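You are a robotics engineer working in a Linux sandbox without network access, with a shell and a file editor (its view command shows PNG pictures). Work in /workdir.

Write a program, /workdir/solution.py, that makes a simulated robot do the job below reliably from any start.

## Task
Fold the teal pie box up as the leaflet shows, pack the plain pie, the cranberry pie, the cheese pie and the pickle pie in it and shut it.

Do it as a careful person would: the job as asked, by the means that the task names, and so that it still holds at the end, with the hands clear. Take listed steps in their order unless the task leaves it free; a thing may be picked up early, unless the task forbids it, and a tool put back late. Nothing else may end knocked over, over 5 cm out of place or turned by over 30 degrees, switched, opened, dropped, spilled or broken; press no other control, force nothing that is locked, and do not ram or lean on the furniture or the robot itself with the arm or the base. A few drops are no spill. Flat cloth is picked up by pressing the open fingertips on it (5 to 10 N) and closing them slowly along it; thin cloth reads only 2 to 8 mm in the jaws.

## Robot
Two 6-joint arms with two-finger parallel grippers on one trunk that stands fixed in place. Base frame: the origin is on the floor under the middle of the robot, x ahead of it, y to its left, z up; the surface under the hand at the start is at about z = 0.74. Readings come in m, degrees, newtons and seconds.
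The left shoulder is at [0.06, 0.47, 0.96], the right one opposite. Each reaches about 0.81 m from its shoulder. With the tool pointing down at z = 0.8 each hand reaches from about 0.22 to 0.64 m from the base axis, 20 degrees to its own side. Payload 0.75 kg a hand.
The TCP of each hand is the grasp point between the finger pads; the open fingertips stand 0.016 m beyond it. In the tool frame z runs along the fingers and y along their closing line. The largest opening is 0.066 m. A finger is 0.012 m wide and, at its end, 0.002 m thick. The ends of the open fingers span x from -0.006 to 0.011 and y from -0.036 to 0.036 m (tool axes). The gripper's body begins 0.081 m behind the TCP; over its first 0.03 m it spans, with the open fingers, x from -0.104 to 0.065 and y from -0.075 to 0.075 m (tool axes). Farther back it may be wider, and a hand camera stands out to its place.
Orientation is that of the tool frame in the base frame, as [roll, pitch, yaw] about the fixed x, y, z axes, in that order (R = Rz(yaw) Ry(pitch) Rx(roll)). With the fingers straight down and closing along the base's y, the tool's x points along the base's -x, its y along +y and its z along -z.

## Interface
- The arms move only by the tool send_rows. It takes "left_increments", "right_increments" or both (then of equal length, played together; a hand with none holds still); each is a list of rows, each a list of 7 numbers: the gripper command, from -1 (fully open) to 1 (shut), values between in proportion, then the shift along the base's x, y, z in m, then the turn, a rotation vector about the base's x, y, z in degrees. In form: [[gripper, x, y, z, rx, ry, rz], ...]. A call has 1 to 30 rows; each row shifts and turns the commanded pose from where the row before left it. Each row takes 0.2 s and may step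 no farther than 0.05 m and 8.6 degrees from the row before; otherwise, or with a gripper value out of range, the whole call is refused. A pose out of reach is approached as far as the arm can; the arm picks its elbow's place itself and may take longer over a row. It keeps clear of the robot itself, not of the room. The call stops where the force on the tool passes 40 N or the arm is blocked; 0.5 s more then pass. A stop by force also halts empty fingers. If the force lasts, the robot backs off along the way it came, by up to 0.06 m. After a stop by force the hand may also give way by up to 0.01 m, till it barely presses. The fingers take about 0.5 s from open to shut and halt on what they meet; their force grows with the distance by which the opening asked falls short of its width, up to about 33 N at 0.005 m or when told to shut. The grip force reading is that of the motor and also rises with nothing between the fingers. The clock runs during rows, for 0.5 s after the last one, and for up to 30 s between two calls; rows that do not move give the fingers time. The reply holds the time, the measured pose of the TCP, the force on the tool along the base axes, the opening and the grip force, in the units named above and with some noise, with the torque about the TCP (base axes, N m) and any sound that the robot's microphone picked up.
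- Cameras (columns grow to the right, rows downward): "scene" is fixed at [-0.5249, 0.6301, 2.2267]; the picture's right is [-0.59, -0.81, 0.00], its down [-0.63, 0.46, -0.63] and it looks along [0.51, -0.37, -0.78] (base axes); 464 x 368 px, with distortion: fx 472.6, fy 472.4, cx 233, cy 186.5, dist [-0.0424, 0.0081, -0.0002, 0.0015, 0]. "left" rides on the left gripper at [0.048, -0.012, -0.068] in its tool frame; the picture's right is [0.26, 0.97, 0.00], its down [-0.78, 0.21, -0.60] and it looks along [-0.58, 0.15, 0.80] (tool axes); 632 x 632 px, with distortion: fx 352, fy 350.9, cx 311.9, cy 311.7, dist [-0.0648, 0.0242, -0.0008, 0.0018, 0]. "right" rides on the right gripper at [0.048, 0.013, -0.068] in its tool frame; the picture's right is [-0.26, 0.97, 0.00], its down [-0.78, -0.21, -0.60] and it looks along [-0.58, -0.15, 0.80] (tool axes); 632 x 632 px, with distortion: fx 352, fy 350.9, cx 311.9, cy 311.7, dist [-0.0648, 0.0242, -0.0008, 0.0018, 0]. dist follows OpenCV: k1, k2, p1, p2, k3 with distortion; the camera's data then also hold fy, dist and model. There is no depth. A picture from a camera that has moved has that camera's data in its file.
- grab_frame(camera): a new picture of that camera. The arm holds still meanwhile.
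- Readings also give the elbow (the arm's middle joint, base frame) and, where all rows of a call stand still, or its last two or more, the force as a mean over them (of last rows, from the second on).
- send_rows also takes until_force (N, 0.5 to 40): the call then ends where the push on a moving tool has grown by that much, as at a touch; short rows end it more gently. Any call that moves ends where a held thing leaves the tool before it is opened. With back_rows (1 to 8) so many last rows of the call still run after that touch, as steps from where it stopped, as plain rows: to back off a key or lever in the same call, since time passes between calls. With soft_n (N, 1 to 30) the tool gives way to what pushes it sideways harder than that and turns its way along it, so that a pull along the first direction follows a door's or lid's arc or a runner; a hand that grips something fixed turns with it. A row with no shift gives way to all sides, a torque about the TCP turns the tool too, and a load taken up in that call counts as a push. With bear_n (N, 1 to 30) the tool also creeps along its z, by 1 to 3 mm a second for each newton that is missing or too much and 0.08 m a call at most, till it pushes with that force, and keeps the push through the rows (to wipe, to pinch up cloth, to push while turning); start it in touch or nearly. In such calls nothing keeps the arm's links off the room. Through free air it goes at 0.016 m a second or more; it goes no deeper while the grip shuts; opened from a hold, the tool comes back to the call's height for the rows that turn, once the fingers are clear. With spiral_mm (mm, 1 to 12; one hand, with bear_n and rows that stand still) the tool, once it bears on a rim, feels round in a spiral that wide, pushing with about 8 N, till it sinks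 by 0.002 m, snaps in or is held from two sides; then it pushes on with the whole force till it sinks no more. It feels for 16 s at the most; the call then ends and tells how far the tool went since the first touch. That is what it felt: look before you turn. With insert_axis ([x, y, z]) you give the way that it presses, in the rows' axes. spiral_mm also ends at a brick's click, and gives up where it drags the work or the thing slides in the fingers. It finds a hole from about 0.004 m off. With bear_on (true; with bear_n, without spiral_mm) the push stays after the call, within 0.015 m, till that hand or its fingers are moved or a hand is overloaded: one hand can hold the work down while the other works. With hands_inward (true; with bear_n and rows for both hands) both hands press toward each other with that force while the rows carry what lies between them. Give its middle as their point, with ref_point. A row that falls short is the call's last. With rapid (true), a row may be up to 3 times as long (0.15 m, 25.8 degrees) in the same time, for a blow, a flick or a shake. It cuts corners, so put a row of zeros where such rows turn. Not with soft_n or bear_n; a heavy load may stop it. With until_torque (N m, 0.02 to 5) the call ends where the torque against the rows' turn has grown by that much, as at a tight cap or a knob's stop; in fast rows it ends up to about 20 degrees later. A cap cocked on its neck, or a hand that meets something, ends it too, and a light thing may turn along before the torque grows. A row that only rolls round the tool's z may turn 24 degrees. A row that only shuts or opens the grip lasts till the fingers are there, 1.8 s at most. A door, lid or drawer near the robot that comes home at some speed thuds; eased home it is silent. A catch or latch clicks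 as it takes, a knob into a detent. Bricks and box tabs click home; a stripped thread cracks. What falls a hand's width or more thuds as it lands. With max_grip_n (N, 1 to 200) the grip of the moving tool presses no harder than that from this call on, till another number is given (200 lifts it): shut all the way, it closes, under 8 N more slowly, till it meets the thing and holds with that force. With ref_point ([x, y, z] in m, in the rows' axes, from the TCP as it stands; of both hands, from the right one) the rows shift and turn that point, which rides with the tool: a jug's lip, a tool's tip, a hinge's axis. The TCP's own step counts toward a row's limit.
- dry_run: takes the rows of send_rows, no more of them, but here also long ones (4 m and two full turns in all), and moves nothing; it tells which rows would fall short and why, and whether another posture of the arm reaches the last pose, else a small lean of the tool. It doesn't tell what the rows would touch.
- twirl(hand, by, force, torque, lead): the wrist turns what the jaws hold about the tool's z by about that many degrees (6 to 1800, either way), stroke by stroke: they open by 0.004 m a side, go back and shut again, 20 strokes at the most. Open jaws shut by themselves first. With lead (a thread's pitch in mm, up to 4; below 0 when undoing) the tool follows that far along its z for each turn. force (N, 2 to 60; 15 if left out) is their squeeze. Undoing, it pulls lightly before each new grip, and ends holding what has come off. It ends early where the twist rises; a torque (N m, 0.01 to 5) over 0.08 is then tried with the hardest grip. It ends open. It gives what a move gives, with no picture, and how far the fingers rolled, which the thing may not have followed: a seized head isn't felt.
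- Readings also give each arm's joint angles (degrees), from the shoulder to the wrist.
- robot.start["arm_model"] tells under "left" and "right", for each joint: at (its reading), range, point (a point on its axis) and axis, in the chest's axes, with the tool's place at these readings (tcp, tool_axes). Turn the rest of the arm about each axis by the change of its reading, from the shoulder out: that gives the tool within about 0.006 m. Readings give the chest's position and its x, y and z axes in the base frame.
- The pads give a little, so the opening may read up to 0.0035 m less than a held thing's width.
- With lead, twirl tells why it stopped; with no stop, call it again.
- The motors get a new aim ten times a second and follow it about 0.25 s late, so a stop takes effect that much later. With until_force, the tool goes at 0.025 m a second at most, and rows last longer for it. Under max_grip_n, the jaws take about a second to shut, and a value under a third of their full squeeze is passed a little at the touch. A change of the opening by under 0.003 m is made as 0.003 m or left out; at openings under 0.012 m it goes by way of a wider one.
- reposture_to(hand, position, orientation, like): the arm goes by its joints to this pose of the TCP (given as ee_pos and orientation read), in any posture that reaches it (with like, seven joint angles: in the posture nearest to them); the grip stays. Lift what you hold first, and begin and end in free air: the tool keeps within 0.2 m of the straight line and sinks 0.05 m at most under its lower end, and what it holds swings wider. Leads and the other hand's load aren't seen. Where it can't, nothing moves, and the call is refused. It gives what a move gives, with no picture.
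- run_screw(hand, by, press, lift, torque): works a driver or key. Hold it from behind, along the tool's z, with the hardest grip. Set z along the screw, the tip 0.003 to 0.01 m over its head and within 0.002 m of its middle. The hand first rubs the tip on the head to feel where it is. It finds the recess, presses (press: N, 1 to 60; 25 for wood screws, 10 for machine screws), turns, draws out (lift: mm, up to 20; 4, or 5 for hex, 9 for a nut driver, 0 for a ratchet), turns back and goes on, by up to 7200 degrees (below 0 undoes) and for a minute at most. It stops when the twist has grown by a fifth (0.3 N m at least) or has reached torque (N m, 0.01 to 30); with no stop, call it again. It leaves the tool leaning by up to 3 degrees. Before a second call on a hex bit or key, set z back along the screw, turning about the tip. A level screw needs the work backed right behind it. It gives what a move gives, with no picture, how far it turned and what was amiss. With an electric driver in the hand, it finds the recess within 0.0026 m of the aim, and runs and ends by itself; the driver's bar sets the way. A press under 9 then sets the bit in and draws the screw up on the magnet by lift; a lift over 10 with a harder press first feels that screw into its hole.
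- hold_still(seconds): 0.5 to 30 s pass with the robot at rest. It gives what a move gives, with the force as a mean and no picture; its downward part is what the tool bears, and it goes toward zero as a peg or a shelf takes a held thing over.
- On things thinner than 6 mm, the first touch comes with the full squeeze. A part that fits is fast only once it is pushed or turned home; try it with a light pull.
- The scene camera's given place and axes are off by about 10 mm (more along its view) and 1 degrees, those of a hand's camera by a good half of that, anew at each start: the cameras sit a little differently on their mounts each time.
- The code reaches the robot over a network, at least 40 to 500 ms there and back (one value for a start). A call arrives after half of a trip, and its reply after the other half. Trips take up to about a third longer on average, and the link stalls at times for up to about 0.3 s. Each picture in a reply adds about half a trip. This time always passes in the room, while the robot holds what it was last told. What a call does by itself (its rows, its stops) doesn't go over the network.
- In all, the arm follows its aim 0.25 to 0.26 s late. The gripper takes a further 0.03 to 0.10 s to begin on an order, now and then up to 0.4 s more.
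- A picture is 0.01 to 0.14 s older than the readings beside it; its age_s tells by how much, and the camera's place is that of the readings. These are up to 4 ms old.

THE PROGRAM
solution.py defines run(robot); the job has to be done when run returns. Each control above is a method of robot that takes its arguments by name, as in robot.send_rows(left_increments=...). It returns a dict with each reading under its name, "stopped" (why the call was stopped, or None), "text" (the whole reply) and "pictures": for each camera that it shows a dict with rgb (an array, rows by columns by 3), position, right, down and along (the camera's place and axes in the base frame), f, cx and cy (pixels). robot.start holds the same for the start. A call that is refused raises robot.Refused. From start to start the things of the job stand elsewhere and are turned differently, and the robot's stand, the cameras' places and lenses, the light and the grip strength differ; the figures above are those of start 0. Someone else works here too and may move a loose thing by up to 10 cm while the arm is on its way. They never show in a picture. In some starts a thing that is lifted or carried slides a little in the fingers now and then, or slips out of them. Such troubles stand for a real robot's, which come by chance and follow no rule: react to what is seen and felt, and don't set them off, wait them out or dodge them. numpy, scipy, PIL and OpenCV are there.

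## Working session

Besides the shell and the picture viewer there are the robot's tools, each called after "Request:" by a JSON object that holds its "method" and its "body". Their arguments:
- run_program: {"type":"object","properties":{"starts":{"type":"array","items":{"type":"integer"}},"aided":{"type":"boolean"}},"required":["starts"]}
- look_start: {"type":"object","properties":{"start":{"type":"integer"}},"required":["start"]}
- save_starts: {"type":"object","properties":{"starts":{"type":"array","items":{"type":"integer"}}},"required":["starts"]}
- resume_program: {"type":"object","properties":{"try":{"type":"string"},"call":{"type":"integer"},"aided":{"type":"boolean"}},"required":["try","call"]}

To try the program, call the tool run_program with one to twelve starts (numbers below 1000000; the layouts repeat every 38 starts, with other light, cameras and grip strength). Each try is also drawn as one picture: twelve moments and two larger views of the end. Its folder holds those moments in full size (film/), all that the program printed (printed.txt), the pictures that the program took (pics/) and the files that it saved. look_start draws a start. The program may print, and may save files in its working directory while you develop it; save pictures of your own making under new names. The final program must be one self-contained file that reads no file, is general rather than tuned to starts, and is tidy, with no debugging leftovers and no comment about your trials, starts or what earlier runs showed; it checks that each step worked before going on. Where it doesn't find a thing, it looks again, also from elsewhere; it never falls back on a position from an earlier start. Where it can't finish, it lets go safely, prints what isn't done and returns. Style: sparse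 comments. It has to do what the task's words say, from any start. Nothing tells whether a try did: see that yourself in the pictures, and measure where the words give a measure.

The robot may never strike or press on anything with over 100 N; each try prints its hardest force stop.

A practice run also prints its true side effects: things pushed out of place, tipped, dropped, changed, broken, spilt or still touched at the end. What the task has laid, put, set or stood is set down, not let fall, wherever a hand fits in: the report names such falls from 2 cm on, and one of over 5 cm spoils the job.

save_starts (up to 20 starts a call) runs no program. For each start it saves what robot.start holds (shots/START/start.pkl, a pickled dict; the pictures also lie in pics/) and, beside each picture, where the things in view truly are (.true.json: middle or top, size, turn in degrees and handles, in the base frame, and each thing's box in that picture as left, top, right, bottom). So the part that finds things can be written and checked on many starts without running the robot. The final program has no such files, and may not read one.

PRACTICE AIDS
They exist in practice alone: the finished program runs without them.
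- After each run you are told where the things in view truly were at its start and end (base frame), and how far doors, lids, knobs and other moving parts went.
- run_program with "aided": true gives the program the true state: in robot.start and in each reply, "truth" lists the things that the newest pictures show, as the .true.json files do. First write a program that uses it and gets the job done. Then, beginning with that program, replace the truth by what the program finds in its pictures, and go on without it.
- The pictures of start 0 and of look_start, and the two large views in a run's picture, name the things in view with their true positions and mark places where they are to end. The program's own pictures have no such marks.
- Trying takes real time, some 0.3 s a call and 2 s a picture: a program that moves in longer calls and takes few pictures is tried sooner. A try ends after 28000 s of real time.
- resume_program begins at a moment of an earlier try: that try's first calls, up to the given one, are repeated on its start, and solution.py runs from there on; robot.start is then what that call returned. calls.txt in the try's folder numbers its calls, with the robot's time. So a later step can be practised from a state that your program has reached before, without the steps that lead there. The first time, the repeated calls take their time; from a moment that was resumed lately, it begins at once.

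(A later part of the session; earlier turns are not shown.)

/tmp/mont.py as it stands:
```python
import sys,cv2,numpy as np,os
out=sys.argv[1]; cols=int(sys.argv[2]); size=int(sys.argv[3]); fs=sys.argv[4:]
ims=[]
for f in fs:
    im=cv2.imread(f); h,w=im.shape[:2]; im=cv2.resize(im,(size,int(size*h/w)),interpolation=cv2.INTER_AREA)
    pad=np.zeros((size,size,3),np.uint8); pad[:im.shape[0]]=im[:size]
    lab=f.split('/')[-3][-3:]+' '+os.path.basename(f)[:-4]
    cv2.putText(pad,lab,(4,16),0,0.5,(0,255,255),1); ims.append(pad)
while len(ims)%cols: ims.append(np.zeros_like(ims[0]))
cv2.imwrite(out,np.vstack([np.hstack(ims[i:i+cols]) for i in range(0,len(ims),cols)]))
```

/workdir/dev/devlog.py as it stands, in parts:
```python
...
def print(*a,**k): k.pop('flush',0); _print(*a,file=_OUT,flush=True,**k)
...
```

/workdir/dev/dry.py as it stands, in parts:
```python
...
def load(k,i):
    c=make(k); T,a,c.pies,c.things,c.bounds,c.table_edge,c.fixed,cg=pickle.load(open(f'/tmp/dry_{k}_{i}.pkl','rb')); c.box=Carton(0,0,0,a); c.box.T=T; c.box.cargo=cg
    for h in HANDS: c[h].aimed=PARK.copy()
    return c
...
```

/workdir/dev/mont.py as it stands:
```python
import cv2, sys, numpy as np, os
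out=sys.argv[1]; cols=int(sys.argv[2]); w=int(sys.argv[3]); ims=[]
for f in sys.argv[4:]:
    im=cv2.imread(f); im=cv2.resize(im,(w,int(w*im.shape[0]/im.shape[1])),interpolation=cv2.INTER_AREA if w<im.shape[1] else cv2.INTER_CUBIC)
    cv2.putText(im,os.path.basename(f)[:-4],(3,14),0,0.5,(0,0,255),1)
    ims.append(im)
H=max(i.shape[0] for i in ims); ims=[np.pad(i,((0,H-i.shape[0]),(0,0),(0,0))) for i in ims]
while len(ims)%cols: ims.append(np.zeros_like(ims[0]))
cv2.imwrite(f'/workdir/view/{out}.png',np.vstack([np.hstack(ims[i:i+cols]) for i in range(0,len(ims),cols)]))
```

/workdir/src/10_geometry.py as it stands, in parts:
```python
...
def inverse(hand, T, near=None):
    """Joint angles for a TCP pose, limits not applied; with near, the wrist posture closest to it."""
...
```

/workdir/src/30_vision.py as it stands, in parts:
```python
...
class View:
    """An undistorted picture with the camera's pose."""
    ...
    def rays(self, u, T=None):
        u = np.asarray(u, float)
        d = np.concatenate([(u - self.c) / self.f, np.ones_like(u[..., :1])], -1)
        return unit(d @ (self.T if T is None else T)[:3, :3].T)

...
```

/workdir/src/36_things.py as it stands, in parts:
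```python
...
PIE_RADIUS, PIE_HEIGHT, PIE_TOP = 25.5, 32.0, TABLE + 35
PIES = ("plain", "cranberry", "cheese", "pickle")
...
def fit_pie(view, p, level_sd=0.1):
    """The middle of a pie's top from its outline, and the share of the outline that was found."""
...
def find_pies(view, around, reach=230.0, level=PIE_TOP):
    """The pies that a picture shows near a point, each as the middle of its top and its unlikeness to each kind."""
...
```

```bash
cd /workdir && cp /tmp/solution_clean_096.py solution.py; cat runs/096_start406/pics/632_right.json; echo; cat src/40_rig.py src/55_watch.py; cat dev/off.py
```

```text
{"position": [0.3022, -0.3381, 0.8909], "right": [-0.4778, 0.8778, -0.0329], "down": [0.7128, 0.4093, 0.5696], "along": [0.5134, 0.2488, -0.8212], "f": 352.0, "cx": 311.9, "cy": 311.7, "fy": 350.9, "dist": [-0.0648, 0.0242, -0.0008, 0.0018, 0], "model": "radial", "age_s": 0.016}
# ---------------------------------------------------------------- the arms

FRICTION, LOAD_FRICTION = vec(0.15, 0.21, 0.26, 0.2, 0.17, 0.18), vec(0, 0.08, 0.065, 0, 0, 0)
SAG = vec(0, 0.146, 0.143, 0.6, 0.4, 0)
STIFFNESS = vec(1.05, 6.0, 4.5, 0.8, 1.4, 0.4)  # N m a degree
READ_GIVE, READ_SAG = vec(0.74, 0.21, 0.2, 0.8, 0.31, 3.9), vec(0, 0.11, 0.12, 0.47, 0.22, 0)  # degrees a N m of the readings
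MOST_STRAIN = 6.4
NO_FORCE, FULL_FORCE = np.zeros(3), 200.0
ROUND = np.array([(cos(a), sin(a), 0) for a in range(0, 360, 30)])
MASSES = ((1, vec(20, 0, 200), 0.8), (2, vec(0, 0, 120), 0.4), (3, vec(0, 0, 60), 0.4), (4, vec(0, 0, 50), 0.2),
          (5, vec(-10, 0, -10), 0.6))
ARM_SD = np.r_[1.0, 1.0, 1.0, 3.0, 2.2, 3.0, 0.12, 0.2, 0.4, 0.4]


def gravity_torque(hand, q):
    """What the arm's weight puts on joints 2 to 5, in N m."""
    frames = chain(hand, q)
    torque = np.zeros(6)
    for link, centre, mass in MASSES:
        p = apply(frames[link], centre)
        for j in range(1, link + 1):
            r, axis = p - frames[j][:3, 3], frames[j][:3, :3] @ JOINT_AXES[j]
            torque[j] += mass * 9.81e-3 * (r[0] * axis[1] - r[1] * axis[0])
    return torque[1:5]


def lead(hand, q, lean, strain=0.0):
    """How far the command has to be ahead of the joints, given the way (-1 to 1) each one last moved and their strain."""
    load = np.r_[0, gravity_torque(hand, q), 0]
    return lean * (FRICTION + LOAD_FRICTION * np.abs(load - strain * STIFFNESS)) - SAG * load + strain


def joint_error(errors, torque):
    return errors[:6] + np.r_[0, errors[6:] * torque, 0]


def strain_of(hand, q, point, push):
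    """How far the joints yield when a point of the tool gives a push, or as much of it as the first joint can bear."""
    lever = forward(hand, q)[:3, :3] @ point
    strain = jacobian(hand, q).T @ np.r_[push, np.cross(lever, push)] / 1000 / STIFFNESS
    return strain / max(abs(strain[0]) / MOST_STRAIN, 1)


def fingertip(opening, finger=0):
    """The end of a finger's pad (finger 1 or -1) or the point midway between the two (0), in the tool frame."""
    return vec(TIP_X, finger * opening / 2, TIP_Z)


class Arm:
    """One arm: its readings, its command and what is known of its errors. Poses are true ones unless called read."""

    def __init__(self, hand, reply):
        self.hand = hand
        self.errors, self.mount, self.finger, self.braced = np.zeros(10), NOMINAL_MOUNT[hand], 0, False
        self.update(reply)
        self.aimed, self.lean, self.strain, self.grip, self.push = self.joints, np.zeros(6), np.zeros(6), MAX_OPEN, NO_FORCE
        self.command = self.joints + 0.75 * lead(hand, self.joints, 0)

    def update(self, reply):
        h = self.hand
        self.read = pose(np.asarray(reply[h + "_ee_pos"]) * 1000,
                         Rotation.from_euler("xyz", reply[h + "_orientation"], degrees=True).as_matrix())
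        self.joints = inverse(h, self.read, np.delete(reply[h + "_joint angles"], 2) * JOINT_SIGN[h])
        self.opening = reply[h + "_grip_width"] * 1000
        self.force, self.moment = (np.asarray(reply[h + name], float) for name in ("_force", "_moment"))

    @property
    def felt(self):
        """The joints' command, as far as the readings of force and torque tell it."""
        torque = jacobian(self.hand, self.joints).T @ np.r_[self.force / 1000, self.moment]
        return self.joints - READ_GIVE * torque - READ_SAG * np.r_[0, gravity_torque(self.hand, self.joints), 0]

    def error_at(self, q):
        return joint_error(self.errors, gravity_torque(self.hand, q))

    def pose_at(self, q):
        return forward(self.hand, q + self.error_at(q))

    def joints_for(self, T, near=None):
        q = inverse(self.hand, T, near)
        return q - self.error_at(q)

    @property
    def T(self):
        return self.pose_at(self.joints)

    @property
    def goal(self):
        return self.pose_at(self.aimed)

    def tip(self, finger=0):
        return apply(self.T, fingertip(self.opening, finger))

    @property
    def lag(self):
        """How far the working fingertip is short of where it was sent."""
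        return apply(self.goal - self.T, fingertip(self.grip, self.finger))

    def cover(self, view, own):
        """Marks what this arm hides in a picture."""
        for finger in (-1, 1):
            view.hide(apply(self.T, finger_points(self.opening, (finger,))), 5 if own else 9)
        if not own:
            centres, radii = body(self.hand, self.joints + self.error_at(self.joints), self.opening)
            for centre, radius in zip(centres[0, :len(BALLS)], radii):
                view.hide(centre + (radius + 4) * ROUND @ view.T[:3, :3].T, 3)

    @property
    def compliance(self):
        """The matrix of how many mm the fingertip yields for each newton."""
        strains = np.array([strain_of(self.hand, self.joints, fingertip(self.grip, self.finger), way) for way in (X, Y, Z)])
        return 1000 * np.radians(strains * STIFFNESS @ strains.T)

    def row(self, q, grip, push):
        """The next row towards joint angles q, leading each joint by its friction, its sag and the push it is to give."""
        strain = strain_of(self.hand, q, fingertip(grip, self.finger), push)
        self.braced = self.braced and q is self.aimed
        if not self.braced:
            self.lean = np.clip(self.lean + (q - self.aimed + 0.25 * (strain - self.strain)) / 0.06, -1, 1)
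        wanted = self.command + strain - self.strain if self.braced else q + lead(self.hand, q, self.lean, strain)
        way = np.linspace(wanted, self.command, 5)
        gaps = gap_to_self(self.hand, way, grip)
        self.command = way[np.argmax(gaps >= min(gaps[-1], 6.8))]
        self.aimed, self.grip, self.push, self.strain = q, grip, push, strain + self.command - wanted
        A, B = forward(self.hand, way[-1]), forward(self.hand, self.command)
        return [float(v) for v in (np.clip(1 - 2 * grip / MAX_OPEN, -1, 1), *(B[:3, 3] - A[:3, 3]) / 1000,
                                   *rotvec(B[:3, :3] @ A[:3, :3].T))]

    def brace(self, reading):
        """While the tool stands on something: from the next row on it bears down with a given force reading."""
        self.braced = True
        self.strain = self.strain - strain_of(self.hand, self.aimed, fingertip(self.grip), Z * np.clip(self.force[2] - reading, -9, 9))

    def commands(self, Q, pushes, finger=0):
        """What the joints will be told for true joint angles at which the tool gives pushes."""
        point, bias = fingertip(40, finger), lead(self.hand, Q[len(Q) // 2], 0) - self.error_at(Q[len(Q) // 2])
        slack = 1 + LOAD_FRICTION * STIFFNESS
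        return np.array([q + bias + (slack * strain_of(self.hand, q, point, push) if push.any() else 0) for q, push in zip(Q, pushes)])

    def recount(self):
        """In free air: takes what is believed of the command from where the joints came to rest."""
        self.aimed, self.push, self.strain, self.braced = self.joints, NO_FORCE, np.zeros(6), False
        self.command = self.joints + lead(self.hand, self.joints, self.lean)


class Rig:
    """Both arms and the cameras."""

    def __init__(self, robot):
        self.robot = robot
        self.arms = {h: Arm(h, robot.start) for h in HANDS}
        self.heard, self.last_views = "", {}

    def __getitem__(self, hand):
        return self.arms[hand]

    def take(self, reply):
        for arm in self.arms.values():
            arm.update(reply)
        self.heard += " ".join(line for line in reply["text"].splitlines() if "sound" in line or "heard" in line)
        if reply["stopped"]:
            for arm in self.arms.values():
                arm.lean = np.zeros(6)
                arm.recount()
        return reply["stopped"]

    def play(self, tracks, carrying=False, **options):
        """Plays lists of (joint angles, opening, push), one item a row, on one or both arms."""
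        for hand, arm in self.arms.items():
            if hand not in tracks and arm.lean.any() and not arm.push.any():
                arm.lean = np.zeros(6)
                tracks = tracks | {hand: [(arm.aimed, arm.grip, NO_FORCE)]}
        count = max(map(len, tracks.values()))
        tracks = {h: t + t[-1:] * (count - len(t)) for h, t in tracks.items()}
        done = 0
        while done < count:
            rows, items, commands = {h + "_increments": [] for h in tracks}, [], {h: [self[h].command] for h in tracks}
            while done < count and len(items) < 28:
                steps = [vec(*self[h].row(*t[done])) for h, t in tracks.items()]
                parts = min(int(max(max(np.linalg.norm(r[1:4]) / 0.04, np.linalg.norm(r[4:]) / 8) for r in steps)) + 1, 3)
                for h, r in zip(tracks, steps):
                    rows[h + "_increments"] += [np.r_[r[0], r[1:] / parts].tolist()] * parts
                    commands[h] += list(np.linspace(commands[h][-1], self[h].command, parts + 1)[1:])
                items, done = items + [done] * parts, done + 1
            reply = self.robot.send_rows(**rows, **options)
            stopped, short = self.take(reply), re.search(r"(\w+) hand out of reach.*?row (\d+).*", reply["text"])
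            if not stopped:
                told = {h: commands[h][int(short[2]) - (h == short[1]) if short else -1] for h in tracks}
                lost = [h for h in tracks if np.linalg.norm((forward(h, told[h]) - forward(h, self[h].felt))[:3, 3]) > 42]
                if short or lost:
                    for h in tracks:
                        self[h].recount()
                        self[h].command = self[h].felt if lost else told[h]
                    raise Astray(short[0] if short else f"the {lost[0]} arm is not doing as it was told")
            if stopped and (carrying or "left the tool" not in stopped):
                raise Astray(stopped)
            row = re.search(r"row (\d+)", stopped or "")
            if row:
                done = items[min(max(int(row[1]) - 1, 1), len(items) - 1)] + (len(set(items)) == 1)

    def track(self, hand, stops, grip=None, step=6.0, turn=3.0, start=None):
        """Rows along straight lines through the stops, each a pose or a pose and a push (N)."""
        arm = self[hand]
        grip = arm.grip if grip is None else grip
        q, _, F = start or (arm.aimed, grip, arm.push)
        A, track = arm.pose_at(q) @ pose(Z * TIP_Z), []
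        for stop in stops:
            B, G = stop if isinstance(stop, tuple) else (stop, NO_FORCE)
            B = B @ pose(Z * TIP_Z)
            count = int(np.ceil(max(np.linalg.norm((B - A)[:3, 3]) / step, np.linalg.norm(rotvec(B @ inv(A))) / turn,
                                    np.linalg.norm(G - F) / 5, 1e-3)))
            for t in np.arange(1, count + 1) / count:
                q = arm.joints_for(blend(A, B, t) @ pose(-Z * TIP_Z), q)
                track.append((q, grip, F + (G - F) * t))
            A, F = B, G
        return track

    def swing(self, hand, stations, grip=None, step=4.0):
        """Rows along straight lines in joint space."""
        arm = self[hand]
        grip = arm.grip if grip is None else grip
        a, track = arm.aimed, []
        for b in stations:
            far = np.linalg.norm(forward(hand, b)[:3, 3] - forward(hand, a)[:3, 3])
            turn = np.linalg.norm(rotvec(forward(hand, b) @ inv(forward(hand, a))))
            count = int(np.ceil(max(np.abs((b - a) * [1.3, 1.3, 1, 0.7, 0.8, 0.7]).max(), far / 7, turn * 0.7, 1e-3) / step))
            track += [(a + (b - a) * k / count, grip, NO_FORCE) for k in range(1, count + 1)]
            a = b
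        before = track[-2][0] if len(track) > 1 else arm.aimed
        return track[:-1] + [(before + (a - before) * t, grip, NO_FORCE) for t in (0.6, 0.9, 1)]

    def move(self, hand, poses, grip=None, step=6.0, turn=3.0, **options):
        self.play({hand: self.track(hand, poses, grip, step, turn)}, **options)

    def grip(self, hand, opening, rows=2, **options):
        self.play({hand: [(self[hand].aimed, opening, self[hand].push)] * rows}, **options)

    def look(self, camera):
        view = View(self.robot.grab_frame(camera=camera)["pictures"][camera])
        if camera in HANDS:
            view.T = self[camera].T @ self[camera].mount
        for arm in self.arms.values():
            arm.cover(view, arm.hand == camera)
        self.last_views[camera] = view
        return view


def solve_arms(sightings, mounts, carton):
    """Joint errors, camera mounts and the blank's place that best explain the sightings (hand, joints, pose, covariance)."""
    floor = np.diag(vec(0.4, 0.4, 0.4, 0.07, 0.07, 0.07) ** 2)
    torques = [gravity_torque(h, q) for h, q, _, _ in sightings]
    roots = [np.linalg.cholesky(np.linalg.inv(cov + floor)).T for _, _, _, cov in sightings]

    def parts(x):
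        arms = {h: (x[16 * i:16 * i + 10], x[16 * i + 10:16 * i + 16]) for i, h in enumerate(HANDS)}
        return arms, pose(carton.T[:3, 3] + [x[32], x[33], 0], rot(Z * x[34]) @ carton.T[:3, :3])

    def misses(x):
        arms, B = parts(x)
        out = []
        for (h, q, relative, _), torque, root in zip(sightings, torques, roots):
            seen, told = B @ relative, forward(h, q + joint_error(arms[h][0], torque)) @ mounted(h, arms[h][1])
            out.append(root @ np.r_[seen[:3, 3] - told[:3, 3], rotvec(seen[:3, :3] @ told[:3, :3].T)])
        priors = [np.r_[arms[h][0] / ARM_SD, np.linalg.cholesky(mounts[h][1]).T @ (arms[h][1] - mounts[h][0])] for h in HANDS]
        return np.concatenate(out + priors + [x[32:] / 100])

    x = np.r_[np.zeros(10), mounts["left"][0], np.zeros(10), mounts["right"][0], 0, 0, 0]
    n = 6 * len(sightings)
    for attempt in range(6):
        r = misses(x)
        J = np.stack([(misses(x + 1e-3 * e) - r) / 1e-3 for e in np.eye(len(x))], 1)
        w = np.ones(len(r))
        if attempt > 1:
            w[:n] = np.repeat(1 / (1 + (r[:n].reshape(-1, 6) ** 2).sum(1) / 30), 6)
        x -= np.linalg.solve(J.T @ (J * w[:, None]), J.T @ (w * r))
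    arms, B = parts(x)
    return arms, Carton(B[0, 3], B[1, 3], atan(B[1, 0], B[0, 0])), np.linalg.norm(misses(x)[:n].reshape(-1, 6), axis=1)
# ---------------------------------------------------------------- keeping an eye on the carton

class Watcher(Cell):
    """Follows the carton's place and shape with the hands' cameras."""

    def __init__(self, robot):
        super().__init__(robot)
        self.wary, self.fixed = True, set()

    def carton_view(self, view):
        for top in [*self.pies.values(), *(self.box.at(*top) for top in self.box.cargo if self.box.angles["lid"] < 60)]:
            view.hide(top + PIE_RIMS, 4)
        return view

    def observe(self, hand, view=None):
        """Corrects the carton's place from where the hand stands."""
        slack = {name: 2.5 for name, angle in self.box.angles.items() if abs(angle) > 1 and name not in self.fixed}
        box, _, info = fit_carton([self.carton_view(view or self.look(hand))], self.box, (1.0, 0.2), (8.0, 4.0), slack, WIDE_SEARCH)
        if info["hits"] > 25 and info["share"] > 0.4:
            self.box = box
        elif info["free"] > 50 and self.wary:
            raise Astray("the carton is not where it was")

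    def insight(self, hand, q, doubts):
        """How much a picture from the joint angles q would tell about each doubtful crease and about the carton's place."""
        arm, view = self[hand], copy.copy(self.last_views[hand])
        view.T, view.hidden = arm.pose_at(q) @ arm.mount, np.zeros_like(view.hidden)
        for finger in (-1, 1):
            view.hide(apply(arm.pose_at(q), finger_points(MAX_OPEN, (finger,))), 5)
        self[self.other(hand)].cover(view, False)
        frames = self.box.frames()
        P, u, n, owner, free = visible_edges(self.carton_view(view), view.T, np.array(list(frames.values())))
        told, weight = [], np.where(free, 1.0, 0.15)
        for crease in doubts:
            turn = frames[crease] @ about(vec(*PANELS[crease][1], 0), PANELS[crease][2]) @ inv(frames[crease])
            shift = ((view.project(apply(turn, P)) - u) * n).sum(1).clip(-1, 1)
            told.append((weight * shift ** 2)[owner == NAMES.index(crease)].sum())
        return np.array(told + [weight[~MOVED_BY[owner][:, [CREASES.index(c) for c in doubts]].any(1)].sum() / 10])

    def inspect(self, hand, doubts, least=1):
        """Measures the carton from good viewpoints; doubts gives the range in which to seek the angle of each crease."""
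        doubts = {crease: span for crease, span in doubts.items() if crease not in self.fixed}
        target = np.mean([self.box.point(name, *OUTLINES[NAMES.index(name)].mean(0)) for name in (*doubts, "floor")], 0)
        distance = 300 if {"lid", "flap"} & set(doubts) or not doubts else 240
        options = [(q, self.insight(hand, q, doubts))
                   for q in self.vantages(hand, target, distance, lambda sights: 3 * (sights[:, 2] + 0.8) ** 2, 12)]
        views, told, box, info = [], 0.5, self.box, {"share": 0}
        while options and len(views) < 3:
            q, gain = options.pop(int(np.argmax([np.log(told + gain).mean() - np.abs(q - self[hand].aimed).max() / 250
                                                 for q, gain in options])))
            self.go(hand, q, MAX_OPEN)
            views.append(self.carton_view(self.look(hand)))
            told = told + gain
            box, info = make_out(views, self.box, doubts)
            if len(views) >= least and info["share"] > 0.6 and \
                    all(info["crease_hits"][c] >= 8 and info["angle_sd"][c] < 2 for c in doubts):
                break
        if info["share"] < 0.45:
            raise Astray("the carton was not made out")
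        self.box = box
"""offline planning test: loads a checkpoint without a robot"""
exec(open('/workdir/dev/lib.py').read())
import base64,time
_p=print
def offline(ck):
    global RESUME,print
    r,name=ck.split(':'); d=_g.glob(f'/workdir/runs/{r if "_" in r else "%03d_*"%int(r)}')[0]
    if name.isdigit():
        L=open(d+'/log.pkl','rb')
        while (e:=pickle.load(L))['n']!=int(name): pass
        b=e['note']['state']
    else: b=open(d+f'/ck_{name}.pkl','rb').read()
    RESUME=base64.b64encode(b).decode(); os.chdir('/tmp')
    exec(open('/workdir/dev/devlog.py').read(),globals()); exec(open('/workdir/dev/exp/util.py').read(),globals()); print=_p
    class R: start=dict(pickle.load(open(f'/workdir/shots/27/start.pkl','rb')),clock=0); Refused=Exception
    c=begin(R(),Dev); c.last_views={h:View(R.start['pictures'][h]) for h in HANDS}; return c
```

```bash
cd /workdir && cat src/50_survey.py; grep -n "def fit_pie" -A32 src/36_things.py; grep -n "def pie_block" -A4 src/*.py; grep -n "^PIE" src/*.py
```

```text
# ---------------------------------------------------------------- getting about

PARK = vec(0, -25, 108, 0, 80, 0)
ORIENTATIONS = np.array([aim(slant(heading, tilt), vec(cos(spin), sin(spin), 0)) for tilt in range(0, 57, 7)
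                         for heading in np.linspace(0, 360, 1 + int(45 * sin(tilt)), endpoint=False)
                         for spin in range(0, 360, 12)])
PIE_SPOTS = [vec(x, y, PIE_TOP) for y in (-260, -420, -100, 450, 150) for x in (400, 280, 520)]
SIGHT = unit(vec(-0.3, 0, 0.95))  # the middle of what a hand's camera sees past its fingers, in the tool frame


class Cell(Rig):
    """The arms and what they know of the room."""

    def __init__(self, robot):
        super().__init__(robot)
        self.random = np.random.default_rng(0)
        self.box, self.things, self.bounds, self.pies, self.table_edge, self.posted = None, [], [], {}, 0.0, set()

    @property
    def fixtures(self):
        return [PLATFORM] + self.things + [pie_block(top) for top in self.pies.values()]

    def other(self, hand):
        return HANDS[hand == "left"]

    def clearance(self, hand, Q, opening=None, blocks=None, partner=None, table=True):
        """For each set of joint readings, the least gap to the room, the carton and the other arm."""
        arm, mate = self[hand], self[self.other(hand)]
        Q = np.atleast_2d(Q)
        opening = arm.grip if opening is None else opening
        P, radius = body(hand, Q + arm.error_at(Q[len(Q) // 2]), opening)
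        blocks = self.fixtures + panel_blocks(self.box) if blocks is None else blocks
        q = mate.aimed if partner is None else partner
        others, other_radius = body(mate.hand, q + mate.error_at(q), mate.grip)
        gap = np.minimum(gap_to_blocks(P[:, 2:], radius[2:], blocks), P[:, 2:, 2] - radius[2:] - table * TABLE).min(1)
        return np.min([gap, gap_between(P, radius, others[0], other_radius).min(1) - 15, gap_to_self(hand, Q, opening)], 0)

    def route(self, hand, goal, margin=25.0):
        """Stations in joint space that lead to the goal in free air; None if no way is found."""
        start = self[hand].aimed
        ends = self.clearance(hand, [start, goal])
        tcp = chains(hand, [start, goal])[:, 6, :3, 3]

        def free(a, b):
            Q = np.linspace(a, b, int(np.abs(b - a).max() / 1.5) + 3)
            away = np.linalg.norm(chains(hand, Q)[:, 6, None, :3, 3] - tcp, axis=-1)
            need = np.minimum(margin, (ends - 2 + 0.15 * away).min(1))
            return all((self.clearance(hand, Q[k::3]) >= need[k::3]).all() for k in range(3))

        if free(start, goal):
            return [goal]
        arm = self[hand]
        trees = [[(start, [start])], [(goal, [goal])]]
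        for attempt in range(400):
            grown, rest = trees[attempt % 2], trees[1 - attempt % 2]
            q, path = grown[self.random.integers(len(grown))]
            lift = self.random.normal([0, 0, 50], [20, 20, 30] if attempt < 40 else 50)
            if attempt < 12 or self.random.random() < 0.6:
                new = arm.joints_for(pose(lift) @ arm.pose_at(q) @ pose(-Z * self.random.uniform(0, 60)), q)
            else:
                new = q + (PARK - q) * self.random.random(6) * 0.6
            if joint_margin(new) < min(1, joint_margin(q)) or not free(q, new):
                continue
            grown.append((new, path + [new]))
            for q, tail in sorted(rest, key=lambda node: np.abs(node[0] - new).max())[:2]:
                if free(new, q):
                    path = (path + [new] + tail[::-1])[::-1 if attempt % 2 else 1]
                    stations, i = [], 0
                    while i < len(path) - 1:
                        i = next((j for j in range(len(path) - 1, i + 1, -1) if free(path[i], path[j])), i + 1)
                        stations.append(path[i])
                    return stations
        return None

    def home_in(self, hand, within=2.5, **options):
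        """In free air: closes what gap is left to the hand's goal."""
        arm = self[hand]
        goal = arm.aimed
        for _ in range(3):
            if np.linalg.norm(arm.lag) < within:
                break
            arm.recount()
            self.play({hand: self.swing(hand, [goal])}, **options)

    def go(self, hand, goal, grip=None, margin=25.0):
        """Goes through free air, first parking the other arm if that is in the way and not posted anywhere."""
        mate = self.other(hand)
        self.posted.discard(hand)
        stations = self.route(hand, goal, margin)
        if not stations and mate not in self.posted and (aside := self.route(mate, PARK, margin)):
            self.play({mate: self.swing(mate, aside)})
            stations = self.route(hand, goal, margin)
        stations = stations or self.route(hand, goal, 8.0)
        if not stations:
            raise Astray(f"no free way for the {hand} arm")
        self.play({hand: self.swing(hand, stations, grip)}, max_grip_n=FULL_FORCE)
        self.home_in(hand)

    def park(self, hand):
        self.go(hand, PARK)

    def vantages(self, hand, target, distance, cost, count=1, margin=35.0):
        """Joint angles from which the hand's camera sees a point, best first by cost(lines of sight) and by the way there."""
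        arm, mate, R = self[hand], self[self.other(hand)], ORIENTATIONS
        sights = R @ SIGHT
        eyes = target - sights * distance
        Q = inverses(hand, poses(eyes - R @ arm.mount[:3, 3], R)) - arm.errors[:6]
        costs = cost(sights) + (np.abs(Q - arm.aimed) * [1.3, 1.3, 1, 0.7, 0.8, 0.5]).max(1) / 100
        order = np.argsort(costs)
        order = order[(ease(Q) > 8)[order]]
        others, radius = body(mate.hand, mate.aimed, mate.grip)
        found = []
        for chunk in np.array_split(order, len(order) // 60 + 1)[:25]:
            if len(chunk) == 0 or len(found) >= count:
                break
            line = eyes[chunk, None] + sights[chunk, None] * np.linspace(0, distance - 40, 8)[:, None]
            free = (self.clearance(hand, Q[chunk], MAX_OPEN) > margin) & (gap_between(line, 0, others[0], radius).min(1) > 15)
            for i in chunk[free]:
                if all(sights[i] @ sights[j] < 0.95 for j in found):
                    found.append(i)
        return list(Q[found[:count]])

    def look_at(self, hand, target, distance, sight=-Z):
        """A picture of a point, seen as nearly along a line of sight as the arm can; None if it cannot."""
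        for q in self.vantages(hand, target, distance, lambda sights: 12 * (1 - sights @ unit(sight))):
            self.go(hand, q, MAX_OPEN)
            return self.look(hand)
        return None

    def viewpoints(self, hand, count):
        """Joint angles from which the hand's camera sees the blank, chosen to tell the most about the arm's errors."""
        arm, options = self[hand], []
        outward = atan(*(self.box.T[:3, 3] - SHOULDER[hand])[1::-1])
        for _ in range(4000):
            spin = self.random.uniform(-180, 180)
            R = aim(slant(outward + self.random.normal(0, 70), self.random.uniform(0, 55)), vec(cos(spin), sin(spin), 0))
            sight = R @ SIGHT
            target = self.box.at(self.random.uniform(-50, 50), self.random.uniform(-90, 130), 0)
            T = pose(target - sight * self.random.uniform(190, 330) - R @ arm.mount[:3, 3], R)
            q = inverse(hand, T)
            if sight[2] < -0.6 and joint_margin(q) > 8 and abs(q[5]) < 140 and abs(q[3]) < 80 and q[4] > 20:
                options.append(q)
            if len(options) >= 150:
                break
        options = np.array(options).reshape(-1, 6)
        options = list(options[self.clearance(hand, options, partner=PARK) > 55])
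        effects = []
        for q in options:
            J = np.radians(jacobian(hand, q)) / vec(1, 1, 1, 0.004, 0.004, 0.004)[:, None]
            effects.append(np.c_[J, J[:, 1:5] * gravity_torque(hand, q)])
        cov, chosen = np.diag(ARM_SD ** 2), []
        for _ in range(count):
            gains = [cov @ E.T @ np.linalg.solve(E @ cov @ E.T + np.eye(6), E @ cov) for E in effects]
            weights = sum(E[:3].T @ E[:3] for E in effects)
            best = int(np.argmax([np.trace(G @ weights) * all(q is not p for p in chosen) for G, q in zip(gains, options)]))
            cov = cov - gains[best]
            chosen.append(options[best])
        tour = [arm.aimed]
        while chosen:
            tour.append(chosen.pop(int(np.argmin([np.abs(q - tour[-1]).max() for q in chosen]))))
        return tour[1:]

    def calibrate(self, sightings):
        """Finds the blank and, adding sightings of it, the errors of both arms. False if it was not made out well enough."""
        first = {name: self.look(name) for name in ("scene", *HANDS)}
        self.box = blank_guess(sum(table_map(v) for v in first.values()), np.arange(-180, 180, 4.0))
        self.things = [block(np.eye(4), (500, -700, 0), (900, 700, 1000))]
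        mounts = {}
        for hand in HANDS:
            views = [first[hand]]
            for q in self.viewpoints(hand, 6):
                self.go(hand, q, MAX_OPEN, margin=45)
                views.append(self.look(hand))
                seen = sight_blank(views[-1], self.box.yaw)
                if seen:
                    sightings.append((hand, self[hand].joints, *seen))
            mounts[hand] = fit_mount(hand, views)
            self.go(hand, PARK, margin=45)
        if not sightings:
            return False
        arms, box, misses = solve_arms(sightings, mounts, self.box)
        agreeing = [sighting[0] for sighting, miss in zip(sightings, misses) if miss < 12]
        if min(map(agreeing.count, HANDS)) < 5:
            return False
        self.box = box
        for hand, (errors, mount) in arms.items():
            self[hand].errors, self[hand].mount = errors, mounted(hand, mount)
        return True

    def seek_leaflet(self, views):
        """The leaflet's stand as obstacles; a wall behind the blank if it is not made out."""
        for hand in HANDS:
            target = self.box.T[:3, 3] + vec(250, 0, 120)
            views += filter(None, [self.look_at(hand, target, 420, vec(1, -SHOULDER[hand][1] / 2000, -0.9))])
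            self.park(hand)
            foot = find_leaflet(views)
            if foot is not None:
                return leaflet_blocks(foot)
        return leaflet_blocks(pose((self.box.outline()[:, 0].max() + 10, self.box.T[1, 3], TABLE)))

    def seek_pies(self, kinds, spots):
        """Looks round the spots until it has found the pies of the given kinds. False if it does not."""
        packed, known = [self.box.at(*top) for top in self.box.cargo], []
        for spot in spots:
            hand = min(HANDS, key=lambda h: np.linalg.norm(SHOULDER[h] - spot) + 150 * (h == "left"))
            self.park(self.other(hand))
            for distance in (350, 280):
                view = self.look_at(hand, spot, distance)
                found = [f for f in find_pies(view, spot) if all(np.linalg.norm(f[0] - top) > 25 for top in packed)] if view else []
                known = found + [k for k in known if all(np.linalg.norm(k[0] - top) > 35 for top, _ in found)]
                if not found:
                    break
                spot = np.mean([top for top, _ in found], 0)
            if len(known) >= len(kinds):
                pairs = linear_sum_assignment([[unlike[PIES.index(kind)] for _, unlike in known] for kind in kinds])
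                self.pies = {kinds[i]: known[j][0] for i, j in zip(*pairs)}
                return True
        return False

    def insist(self, search, what):
        for _ in range(4):
            with suppress(Astray):
                if found := search():
                    return found
        raise Trouble(f"{what} could not be found")

    def survey(self):
        sightings = []
        self.insist(lambda: self.calibrate(sightings), "the blank")
        scene = self.look("scene")
        scene.T = fit_carton([scene], self.box, (12.0, 1.2), (0.01, 0.01), reaches=(16, 10, 6, 4, 3, 3))[1][0]
        self.table_edge = min(near_edge(scene), self.box.outline()[:, 0].min())
        self.things = self.insist(lambda: self.seek_leaflet([scene]), "the leaflet")
        self.insist(lambda: self.seek_pies(PIES, PIE_SPOTS), "the pies")
        tops = np.array(list(self.pies.values()))
        self.bounds = [TRUNK, *self.things, tray_block(tops, 12)]
        self.things.append(tray_block(tops, 5))
87:def fit_pie(view, p, level_sd=0.1):
88-    """The middle of a pie's top from its outline, and the share of the outline that was found."""
89-    warm, level = cv2.GaussianBlur(warmth(view), (0, 0), 1).clip(0, 0.5), p[2]
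90-    prior = np.diag([0.1, 0.1, 30 / level_sd ** 2])
91-    for reach in (9, 5, 3):
92-        P, u, n = pie_outline(view, p)
93-        J = np.stack([((view.project(P + e) - u) * n).sum(1) for e in (X, Y, Z)], 1)
94-        scale = np.linalg.norm(J[:, :2], axis=1).mean()
95-        k = np.linspace(-reach, reach, 31) * scale
96-        S = u[:, None] + n[:, None] * k[:, None]
97-        drop = sample(warm, S - n[:, None] * 2) - sample(warm, S + n[:, None] * 2)
98-        drop *= view.inside(S, 6) & (pick(view.hidden, S) == 0)
99-        offset, found, step = k[drop.argmax(1)], drop.max(1) > 0.12, np.zeros(3)
100-        for _ in range(4):
101-            w = found / (1 + ((offset - J @ step) / (0.4 * reach * scale)) ** 2)
102-            step = np.linalg.solve(J.T @ (J * w[:, None]) + prior, J.T @ (w * offset) - prior @ Z * (p[2] - level))
103-        p = p + step
104-    return p, (found & (np.abs(offset - J @ step) < 2.2 * scale)).mean()
105-
106-
107-def topping(view, p):
108-    """How unlike each of the four kinds a pie's top is."""
109-    top, rim = (sample3(view.colour, view.project(p - Z * 2 + np.vstack([ring(24) * r for r in radii]))) for radii in ((4, 8, 12), (21.5,)))
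110-    r, g, b = top.mean(0) + 3
111-    return np.linalg.norm(vec(np.log(r / g), np.log(b / g), np.log(top.mean() / np.median(rim.mean(1)))) - TOPPINGS, axis=1) ** 2
112-
113-
114-def sample3(image, u):
115-    return np.stack([sample(image[..., i], u) for i in range(3)], -1)
116-
117-
118-def find_pies(view, around, reach=230.0, level=PIE_TOP):
119-    """The pies that a picture shows near a point, each as the middle of its top and its unlikeness to each kind."""
src/38_room.py:84:def pie_block(top):
src/38_room.py-85-    """An upright cylinder."""
src/38_room.py-86-    return pose(Z * PIE_HEIGHT / 2 - top), vec(PIE_RADIUS, PIE_HEIGHT / 2)
src/38_room.py-87-
src/38_room.py-88-
src/36_things.py:7:PIE_RADIUS, PIE_HEIGHT, PIE_TOP = 25.5, 32.0, TABLE + 35
src/36_things.py:8:PIES = ("plain", "cranberry", "cheese", "pickle")
src/36_things.py:74:PIE_RIMS = np.vstack([ring(40) * (PIE_RADIUS - 1.2), ring(40) * (PIE_RADIUS - 3) - Z * (PIE_HEIGHT - 3)])
src/50_survey.py:7:PIE_SPOTS = [vec(x, y, PIE_TOP) for y in (-260, -420, -100, 450, 150) for x in (400, 280, 520)]
src/77_pies.py:3:PIE_FORCE, PIE_WIDTH = 4.0, 2 * PIE_RADIUS
```

```bash
cd /workdir && sed -n 70,86p src/36_things.py; sed -n 118,134p src/36_things.py; grep -n "class View" -A42 src/30_vision.py; cat > /tmp/p406.py <<'E'
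import sys,json,cv2,numpy as np
sys.path.insert(0,'/workdir')
from solution import *
np.set_printoptions(precision=1,suppress=True)
def V(n,run='096_start406'):
    d=json.load(open(f'/workdir/runs/{run}/pics/{n}.json')); d['rgb']=cv2.imread(f'/workdir/runs/{run}/pics/{n}.png')[...,::-1].copy(); return View(d)
if __name__=='__main__':
  for n in '567 569 583 599 616 632 641 643 646'.split():
    v=V(n+'_right'); tool=v.T@inv(NOMINAL_MOUNT['right'])
    print(n,'tcp',tool[:3,3],'z',tool[:3,2].round(2)*10,'y',tool[:3,1]*10,[ (p,round(fit_pie(v,p,3.0)[1],2),PIES[int(np.argmin(u))]) for p,u in find_pies(v,vec(300,-350,PIE_TOP))])
E
python3 /tmp/p406.py; P=runs/096_start406/pics; python3 /tmp/mont.py view/m406.png 3 520 $(for n in 567_right 569_right 583_right 599_right 616_right 632_right; do echo $P/$n.png; done)
```

```text
def warmth(view):
    return (view.colour[..., 0] - view.colour[..., 2]) / (view.grey + 15)


PIE_RIMS = np.vstack([ring(40) * (PIE_RADIUS - 1.2), ring(40) * (PIE_RADIUS - 3) - Z * (PIE_HEIGHT - 3)])


def pie_outline(view, p):
    """Points on the edge of a pie as the camera sees it, with their pixels and outward normals."""
    P = p + PIE_RIMS
    u = view.project(P)
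    order = cv2.convexHull(u.astype(np.float32), returnPoints=False).ravel()
    P, u = P[order], u[order]
    n = unit(np.roll(u, -1, 0) - np.roll(u, 1, 0))[:, ::-1] * [1, -1]
    return P, u, n * np.sign(((u - u.mean(0)) * n).sum(1))[:, None]


def find_pies(view, around, reach=230.0, level=PIE_TOP):
    """The pies that a picture shows near a point, each as the middle of its top and its unlikeness to each kind."""
    axis = np.arange(-reach, reach + 1, 3.0)
    grid = lattice(around[0] + axis, around[1] + axis, [level]).reshape(len(axis), -1, 3)
    u, seen = shown(view, grid)
    warm = np.where(seen, (pick(warmth(view), u) > 0.3) - 0.5, 0).astype(np.float32)
    r = np.hypot(*np.meshgrid(*[np.arange(-14, 15) * 3.0] * 2))
    rim, outside = (r > 10) & (r < 24), (r > 29) & (r < 40)
    score = cv2.filter2D(warm, -1, (rim / rim.sum() - 0.6 * outside / outside.sum()).astype(np.float32))
    pies = []
    while score.max() > 0.42 and len(pies) < 6:
        guess = grid[np.unravel_index(score.argmax(), score.shape)]
        score[np.linalg.norm(grid - guess, axis=-1) < 42] = 0
        p, share = fit_pie(view, guess)
        if share > 0.4:
            pies.append((p, topping(view, p)))
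    return pies
3:class View:
4-    """An undistorted picture with the camera's pose."""
5-
6-    def __init__(self, picture):
7-        rgb = np.ascontiguousarray(picture["rgb"][..., :3])
8-        self.f, self.c = vec(picture["f"], picture.get("fy", picture["f"])), vec(picture["cx"], picture["cy"])
9-        K = np.array([[self.f[0], 0, self.c[0]], [0, self.f[1], self.c[1]], [0, 0, 1]])
10-        self.rgb = cv2.undistort(rgb, K, np.asarray(picture.get("dist", np.zeros(5)), float))
11-        axes = np.stack([picture["right"], picture["down"], picture["along"]], 1)
12-        self.T = pose(np.asarray(picture["position"]) * 1000, Rotation.from_matrix(axes).as_matrix())
13-        smooth = cv2.GaussianBlur(self.rgb.astype(np.float32), (0, 0), 0.7)
14-        grey = smooth.mean(-1)
15-        plain = (grey > np.percentile(grey, 70)) & (np.ptp(smooth, axis=-1) < 0.25 * grey) & (grey < 250)
16-        if plain.sum() > 3000:
17-            white = np.median(smooth[plain], 0)
18-            smooth *= white.mean() / white
19-        self.colour = smooth
20-        self.grey = smooth.mean(-1)
21-        self.chroma = (smooth[..., 1] + smooth[..., 2]) / 2 - smooth[..., 0]
22-        self.teal = self.chroma / (self.grey + 12)
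23-        self.hidden = np.zeros(self.grey.shape, np.uint8)
24-        bare = (self.teal < 0.15) & (self.grey > 0.45 * np.percentile(self.grey, 90))
25-        self.card = ((self.teal > 0.28) & (self.grey > 35)).astype(np.float32) - bare
26-
27-    def hide(self, points, margin):
28-        """Marks what a convex thing covers."""
29-        points = points[(points - self.T[:3, 3]) @ self.T[:3, 2] > 8]
30-        if len(points) > 2:
31-            hull = cv2.convexHull(np.clip(self.project(points), -9000, 9000).astype(np.int32))
32-            cv2.fillPoly(self.hidden, [hull], 1)
33-            cv2.polylines(self.hidden, [hull], True, 1, 2 * margin)
34-
35-    def project(self, P, T=None):
36-        p = apply(inv(self.T if T is None else T), P)
37-        return p[..., :2] / np.maximum(p[..., 2:], 1e-3) * self.f + self.c
38-
39-    def rays(self, u, T=None):
40-        u = np.asarray(u, float)
41-        d = np.concatenate([(u - self.c) / self.f, np.ones_like(u[..., :1])], -1)
42-        return unit(d @ (self.T if T is None else T)[:3, :3].T)
43-
44-    def inside(self, u, margin=3):
45-        return ((u > margin) & (u < vec(*self.grey.shape[::-1]) - 1 - margin)).all(-1)
567 tcp [ 337.8 -347.9 1062.6] z [-3.  -2.4 -9.2] y [-5.4  8.4 -0.4] [(array([ 255.2, -324.1,  775. ]), np.float64(0.48), 'cheese'), (array([ 324.9, -430.3,  775. ]), np.float64(0.5), 'cranberry'), (array([ 342.8, -339.9,  775. ]), np.float64(0.48), 'pickle')]
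569 tcp [ 333.1 -348.9  991.4] z [-3.1 -2.4 -9.2] y [-5.5  8.4 -0.4] [(array([ 234.6, -410.4,  775. ]), np.float64(0.38), 'plain'), (array([ 254. , -320.1,  775. ]), np.float64(0.5), 'cheese'), (array([ 324.8, -427.3,  775. ]), np.float64(0.5), 'cranberry'), (array([ 342.3, -336. ,  775. ]), np.float64(0.48), 'pickle')]
583 tcp [ 249.4 -388.6  823.6] z [-1.2 -2.5 -9.6] y [-8.6  5.2 -0.3] [(array([ 260.4, -301.4,  775. ]), np.float64(0.67), 'cheese')]
599 tcp [ 332.8 -404.   823.5] z [-1.4 -0.1 -9.9] y [ 2.8  9.6 -0.5] []
616 tcp [ 261.9 -301.9  824.9] z [-0.2 -1.6 -9.9] y [-9.6  2.8 -0.2] [(array([ 318.9, -333.1,  775. ]), np.float64(0.48), 'pickle')]
632 tcp [ 344.3 -317.8  822.2] z [ -0.1  -0.4 -10. ] y [-6.9  7.3 -0.2] [(array([ 311.6, -321.5,  775. ]), np.float64(1.0), 'pickle')]
641 tcp [ 369.1 -275.2 1060.7] z [ 0.5 -4.1 -9.1] y [-9.7 -2.5  0.6] [(array([ 334.1, -329.8,  775. ]), np.float64(0.5), 'pickle')]
643 tcp [ 355.8 -283.9  990.3] z [-0.9 -3.9 -9.2] y [-9.9  1.5  0.3] [(array([ 326.4, -333.2,  775. ]), np.float64(0.48), 'pickle')]
646 tcp [ 324.8 -311.6  821.9] z [ -0.1  -0.4 -10. ] y [-6.9  7.3 -0.2] [(array([ 311.6, -322.2,  775. ]), np.float64(1.0), 'pickle')]
```

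View /workdir/view/m406.png

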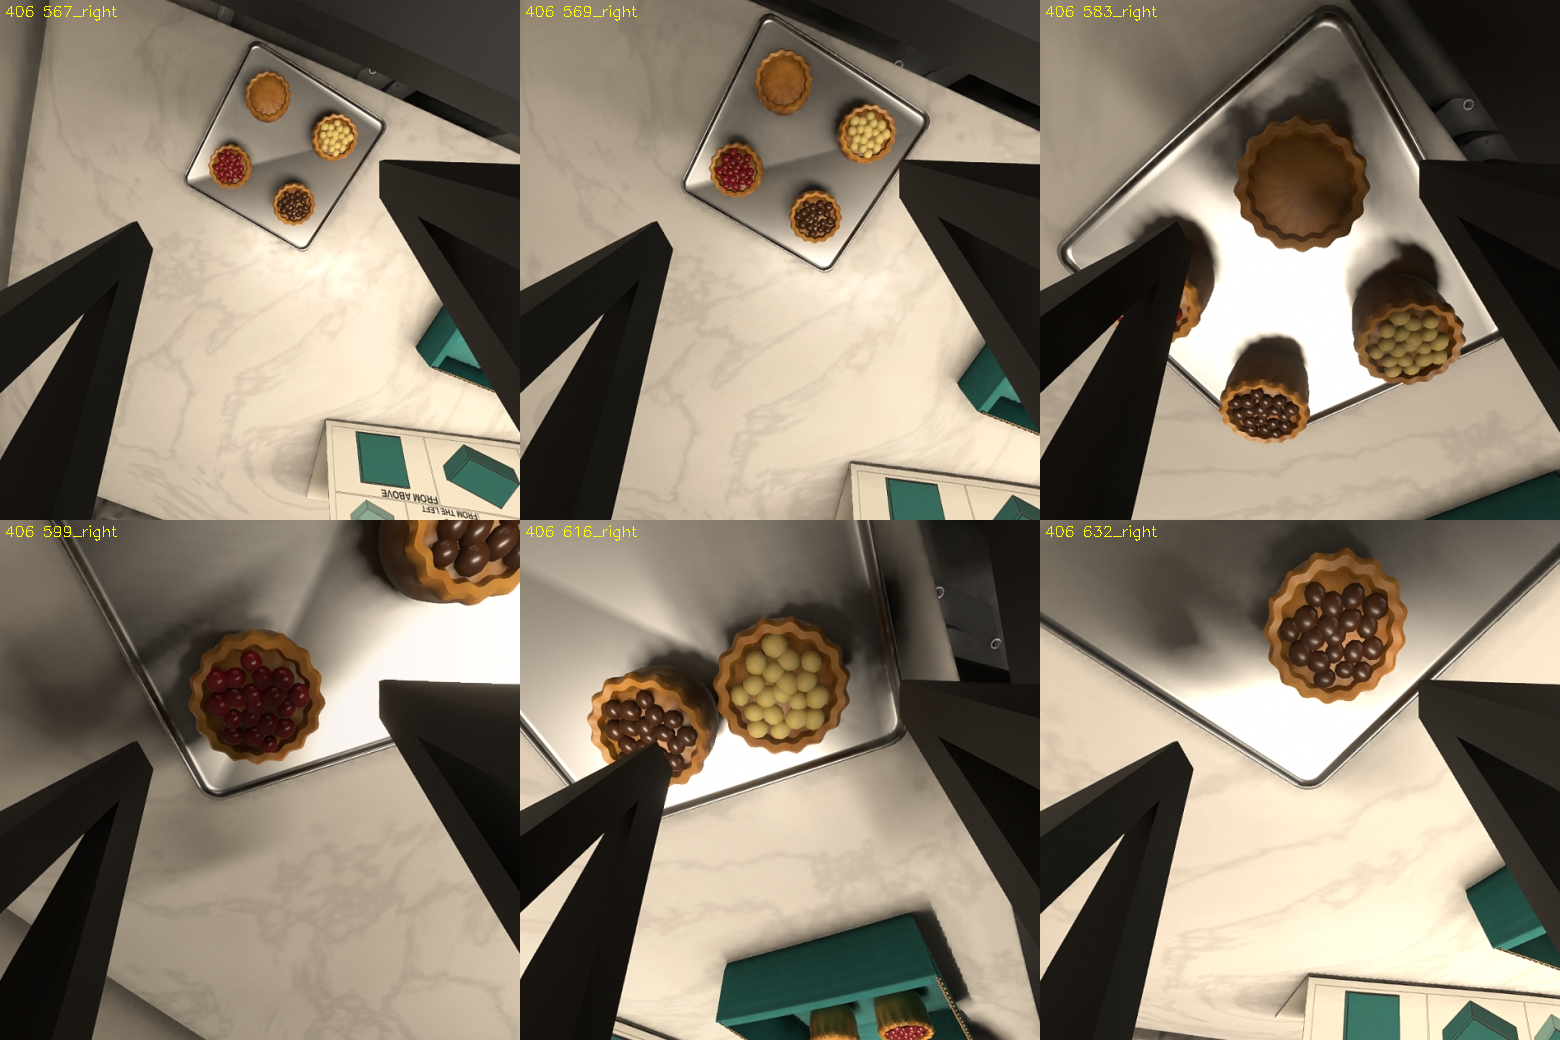

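```bash
cd /workdir && cat > /tmp/p406b.py <<'E'
exec(open('/tmp/p406.py').read().split("if __name__")[0])
def on(v,u,z=775):
    d=v.rays(np.array(u,float)); o=v.T[:3,3]; return o+d*(z-o[2])/d[2]
k=632/520
for n,pts in (('583',dict(plain=(1302-1040,183),cheese=(1410-1040,342),pickle=(1264-1040,413))),('599',dict(cran=(257,697-520),pickle_edge=(468,604-520),pickle_edge2=(403,522-520),pickle_edge3=(519,590-520))),('616',dict(cheese=(783-520,688-520),pickle=(648-520,735-520)))):
    v=V(n+'_right'); print(n,v.T[:3,3],{a:on(v,np.array(u)*k) for a,u in pts.items()})
for n in '573_left 580_left 590_right 595_right 607_right 613_right 623_right'.split():
    v=V(n); tool=v.T@inv(NOMINAL_MOUNT[n[4:]]); print(n,tool[:3,3],tool[:3,2]*10,inverse(n[4:],tool))
for n in '583 599 616 632'.split():
    v=V(n+'_right'); tool=v.T@inv(NOMINAL_MOUNT['right']); print(n,inverse('right',tool))
E
python3 /tmp/p406b.py; sed -n 510,562p runs/096_start406/calls.txt | awk '{printf "%s:%s:%s ", $1,$2,substr($4,1,4)}'; ls runs/096_start406/film;  P=runs/096_start406/pics; python3 /tmp/mont.py view/m406.png 3 520 $(for n in 590_right 595_right 607_right 613_right; do echo $P/$n.png; done) runs/096_start406/film/*1576* $(ls runs/097_start406/film/* | tail -n 3 | head -n 1)
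```

```text
583 [ 222.8 -403.9  900.9] {'plain': array([ 241.3, -400.1,  775. ]), 'cheese': array([ 258.1, -305.6,  775. ]), 'pickle': array([ 354.2, -319.8,  775. ])}
599 [ 300.9 -377.9  895.7] {'cran': array([ 322.9, -402.2,  775. ]), 'pickle_edge': array([ 332., -323.,  775.]), 'pickle_edge2': array([ 299.3, -334.6,  775. ]), 'pickle_edge3': array([ 336.3, -308.3,  775. ])}
616 [ 238.  -332.2  898.5] {'cheese': array([ 254.9, -314.5,  775. ]), 'pickle': array([ 319.8, -327.8,  775. ])}
573_left [293.2  63.  827. ] [ -0.7  -0.6 -10. ] [-58.   32.3  89.   -6.1  58.3  26.7]
580_left [472.5 100.7 903.2] [-4.6 -4.6 -7.6] [-28.8  54.   42.4 -39.   95.6  96.7]
590_right [375.2  25.  824.3] [ 2.3  0.8 -9.7] [  60.7   49.    59.2  -10.6   61.8 -142.5]
595_right [379.5  27.8 838.4] [ 2.3  0.8 -9.7] [  60.5   49.    56.4  -10.5   64.4 -143.2]
607_right [310.5  24.4 824.4] [ -0.8   0.  -10. ] [61.6 51.2 53.8  4.3 76.9 93.6]
613_right [312.6  27.9 839.8] [ -0.8   0.1 -10. ] [61.5 51.1 51.1  4.6 79.6 93.5]
623_right [377.9 -40.8 826.6] [ 1.1 -1.3 -9.9] [ 56.9  47.1  61.7  -9.7  74.6 -72.7]
583 [ 31.7   2.5 141.1 -11.3  50.6 -18.7]
599 [ 12.6   9.7 128.8   1.9  49.5  28. ]
616 [ 44.1   6.7 133.1  -7.7  47.9 -23.8]
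632 [ 29.3  12.5 124.1  -2.6  45.3 -12.2]
510:1475.5:send 511:1480.0:send 512:1481.1:send 513:1481.2:grab 514:1483.1:send 515:1483.1:grab 516:1496.3:send 517:1501.1:send 518:1501.2:grab 519:1502.1:send 520:1505.5:send 521:1509.6:send 522:1511.8:send 523:1516.7:send 524:1517.9:send 525:1517.9:grab 526:1529.8:send 527:1533.2:send 528:1533.2:grab 529:1535.1:send 530:1537.1:send 531:1540.4:send 532:1541.8:send 533:1548.0:send 534:1552.2:send 535:1552.2:grab 536:1554.9:send 537:1556.7:send 538:1558.0:send 539:1561.8:send 540:1561.9:grab 541:1564.3:send 542:1570.6:send 543:1571.9:send 544:1572.0:grab 545:1573.6:send 546:1575.6:send 547:1579.5:send 548:1580.8:send 549:1587.0:send 550:1591.2:send 551:1591.2:grab 552:1593.7:send 553:1594.9:send 554:1596.7:send 555:1598.0:send 556:1601.7:send 557:1601.8:grab 558:1604.1:send 559:1609.3:send 560:1609.4:grab 561:1611.0:send 562:1613.0:send 00_0s.png
01_42s.png
02_95s.png
03_155s.png
04_227s.png
05_435s.png
06_605s.png
07_930s.png
08_1089s.png
09_1275s.png
10_1576s.png
11_1821s.png
```

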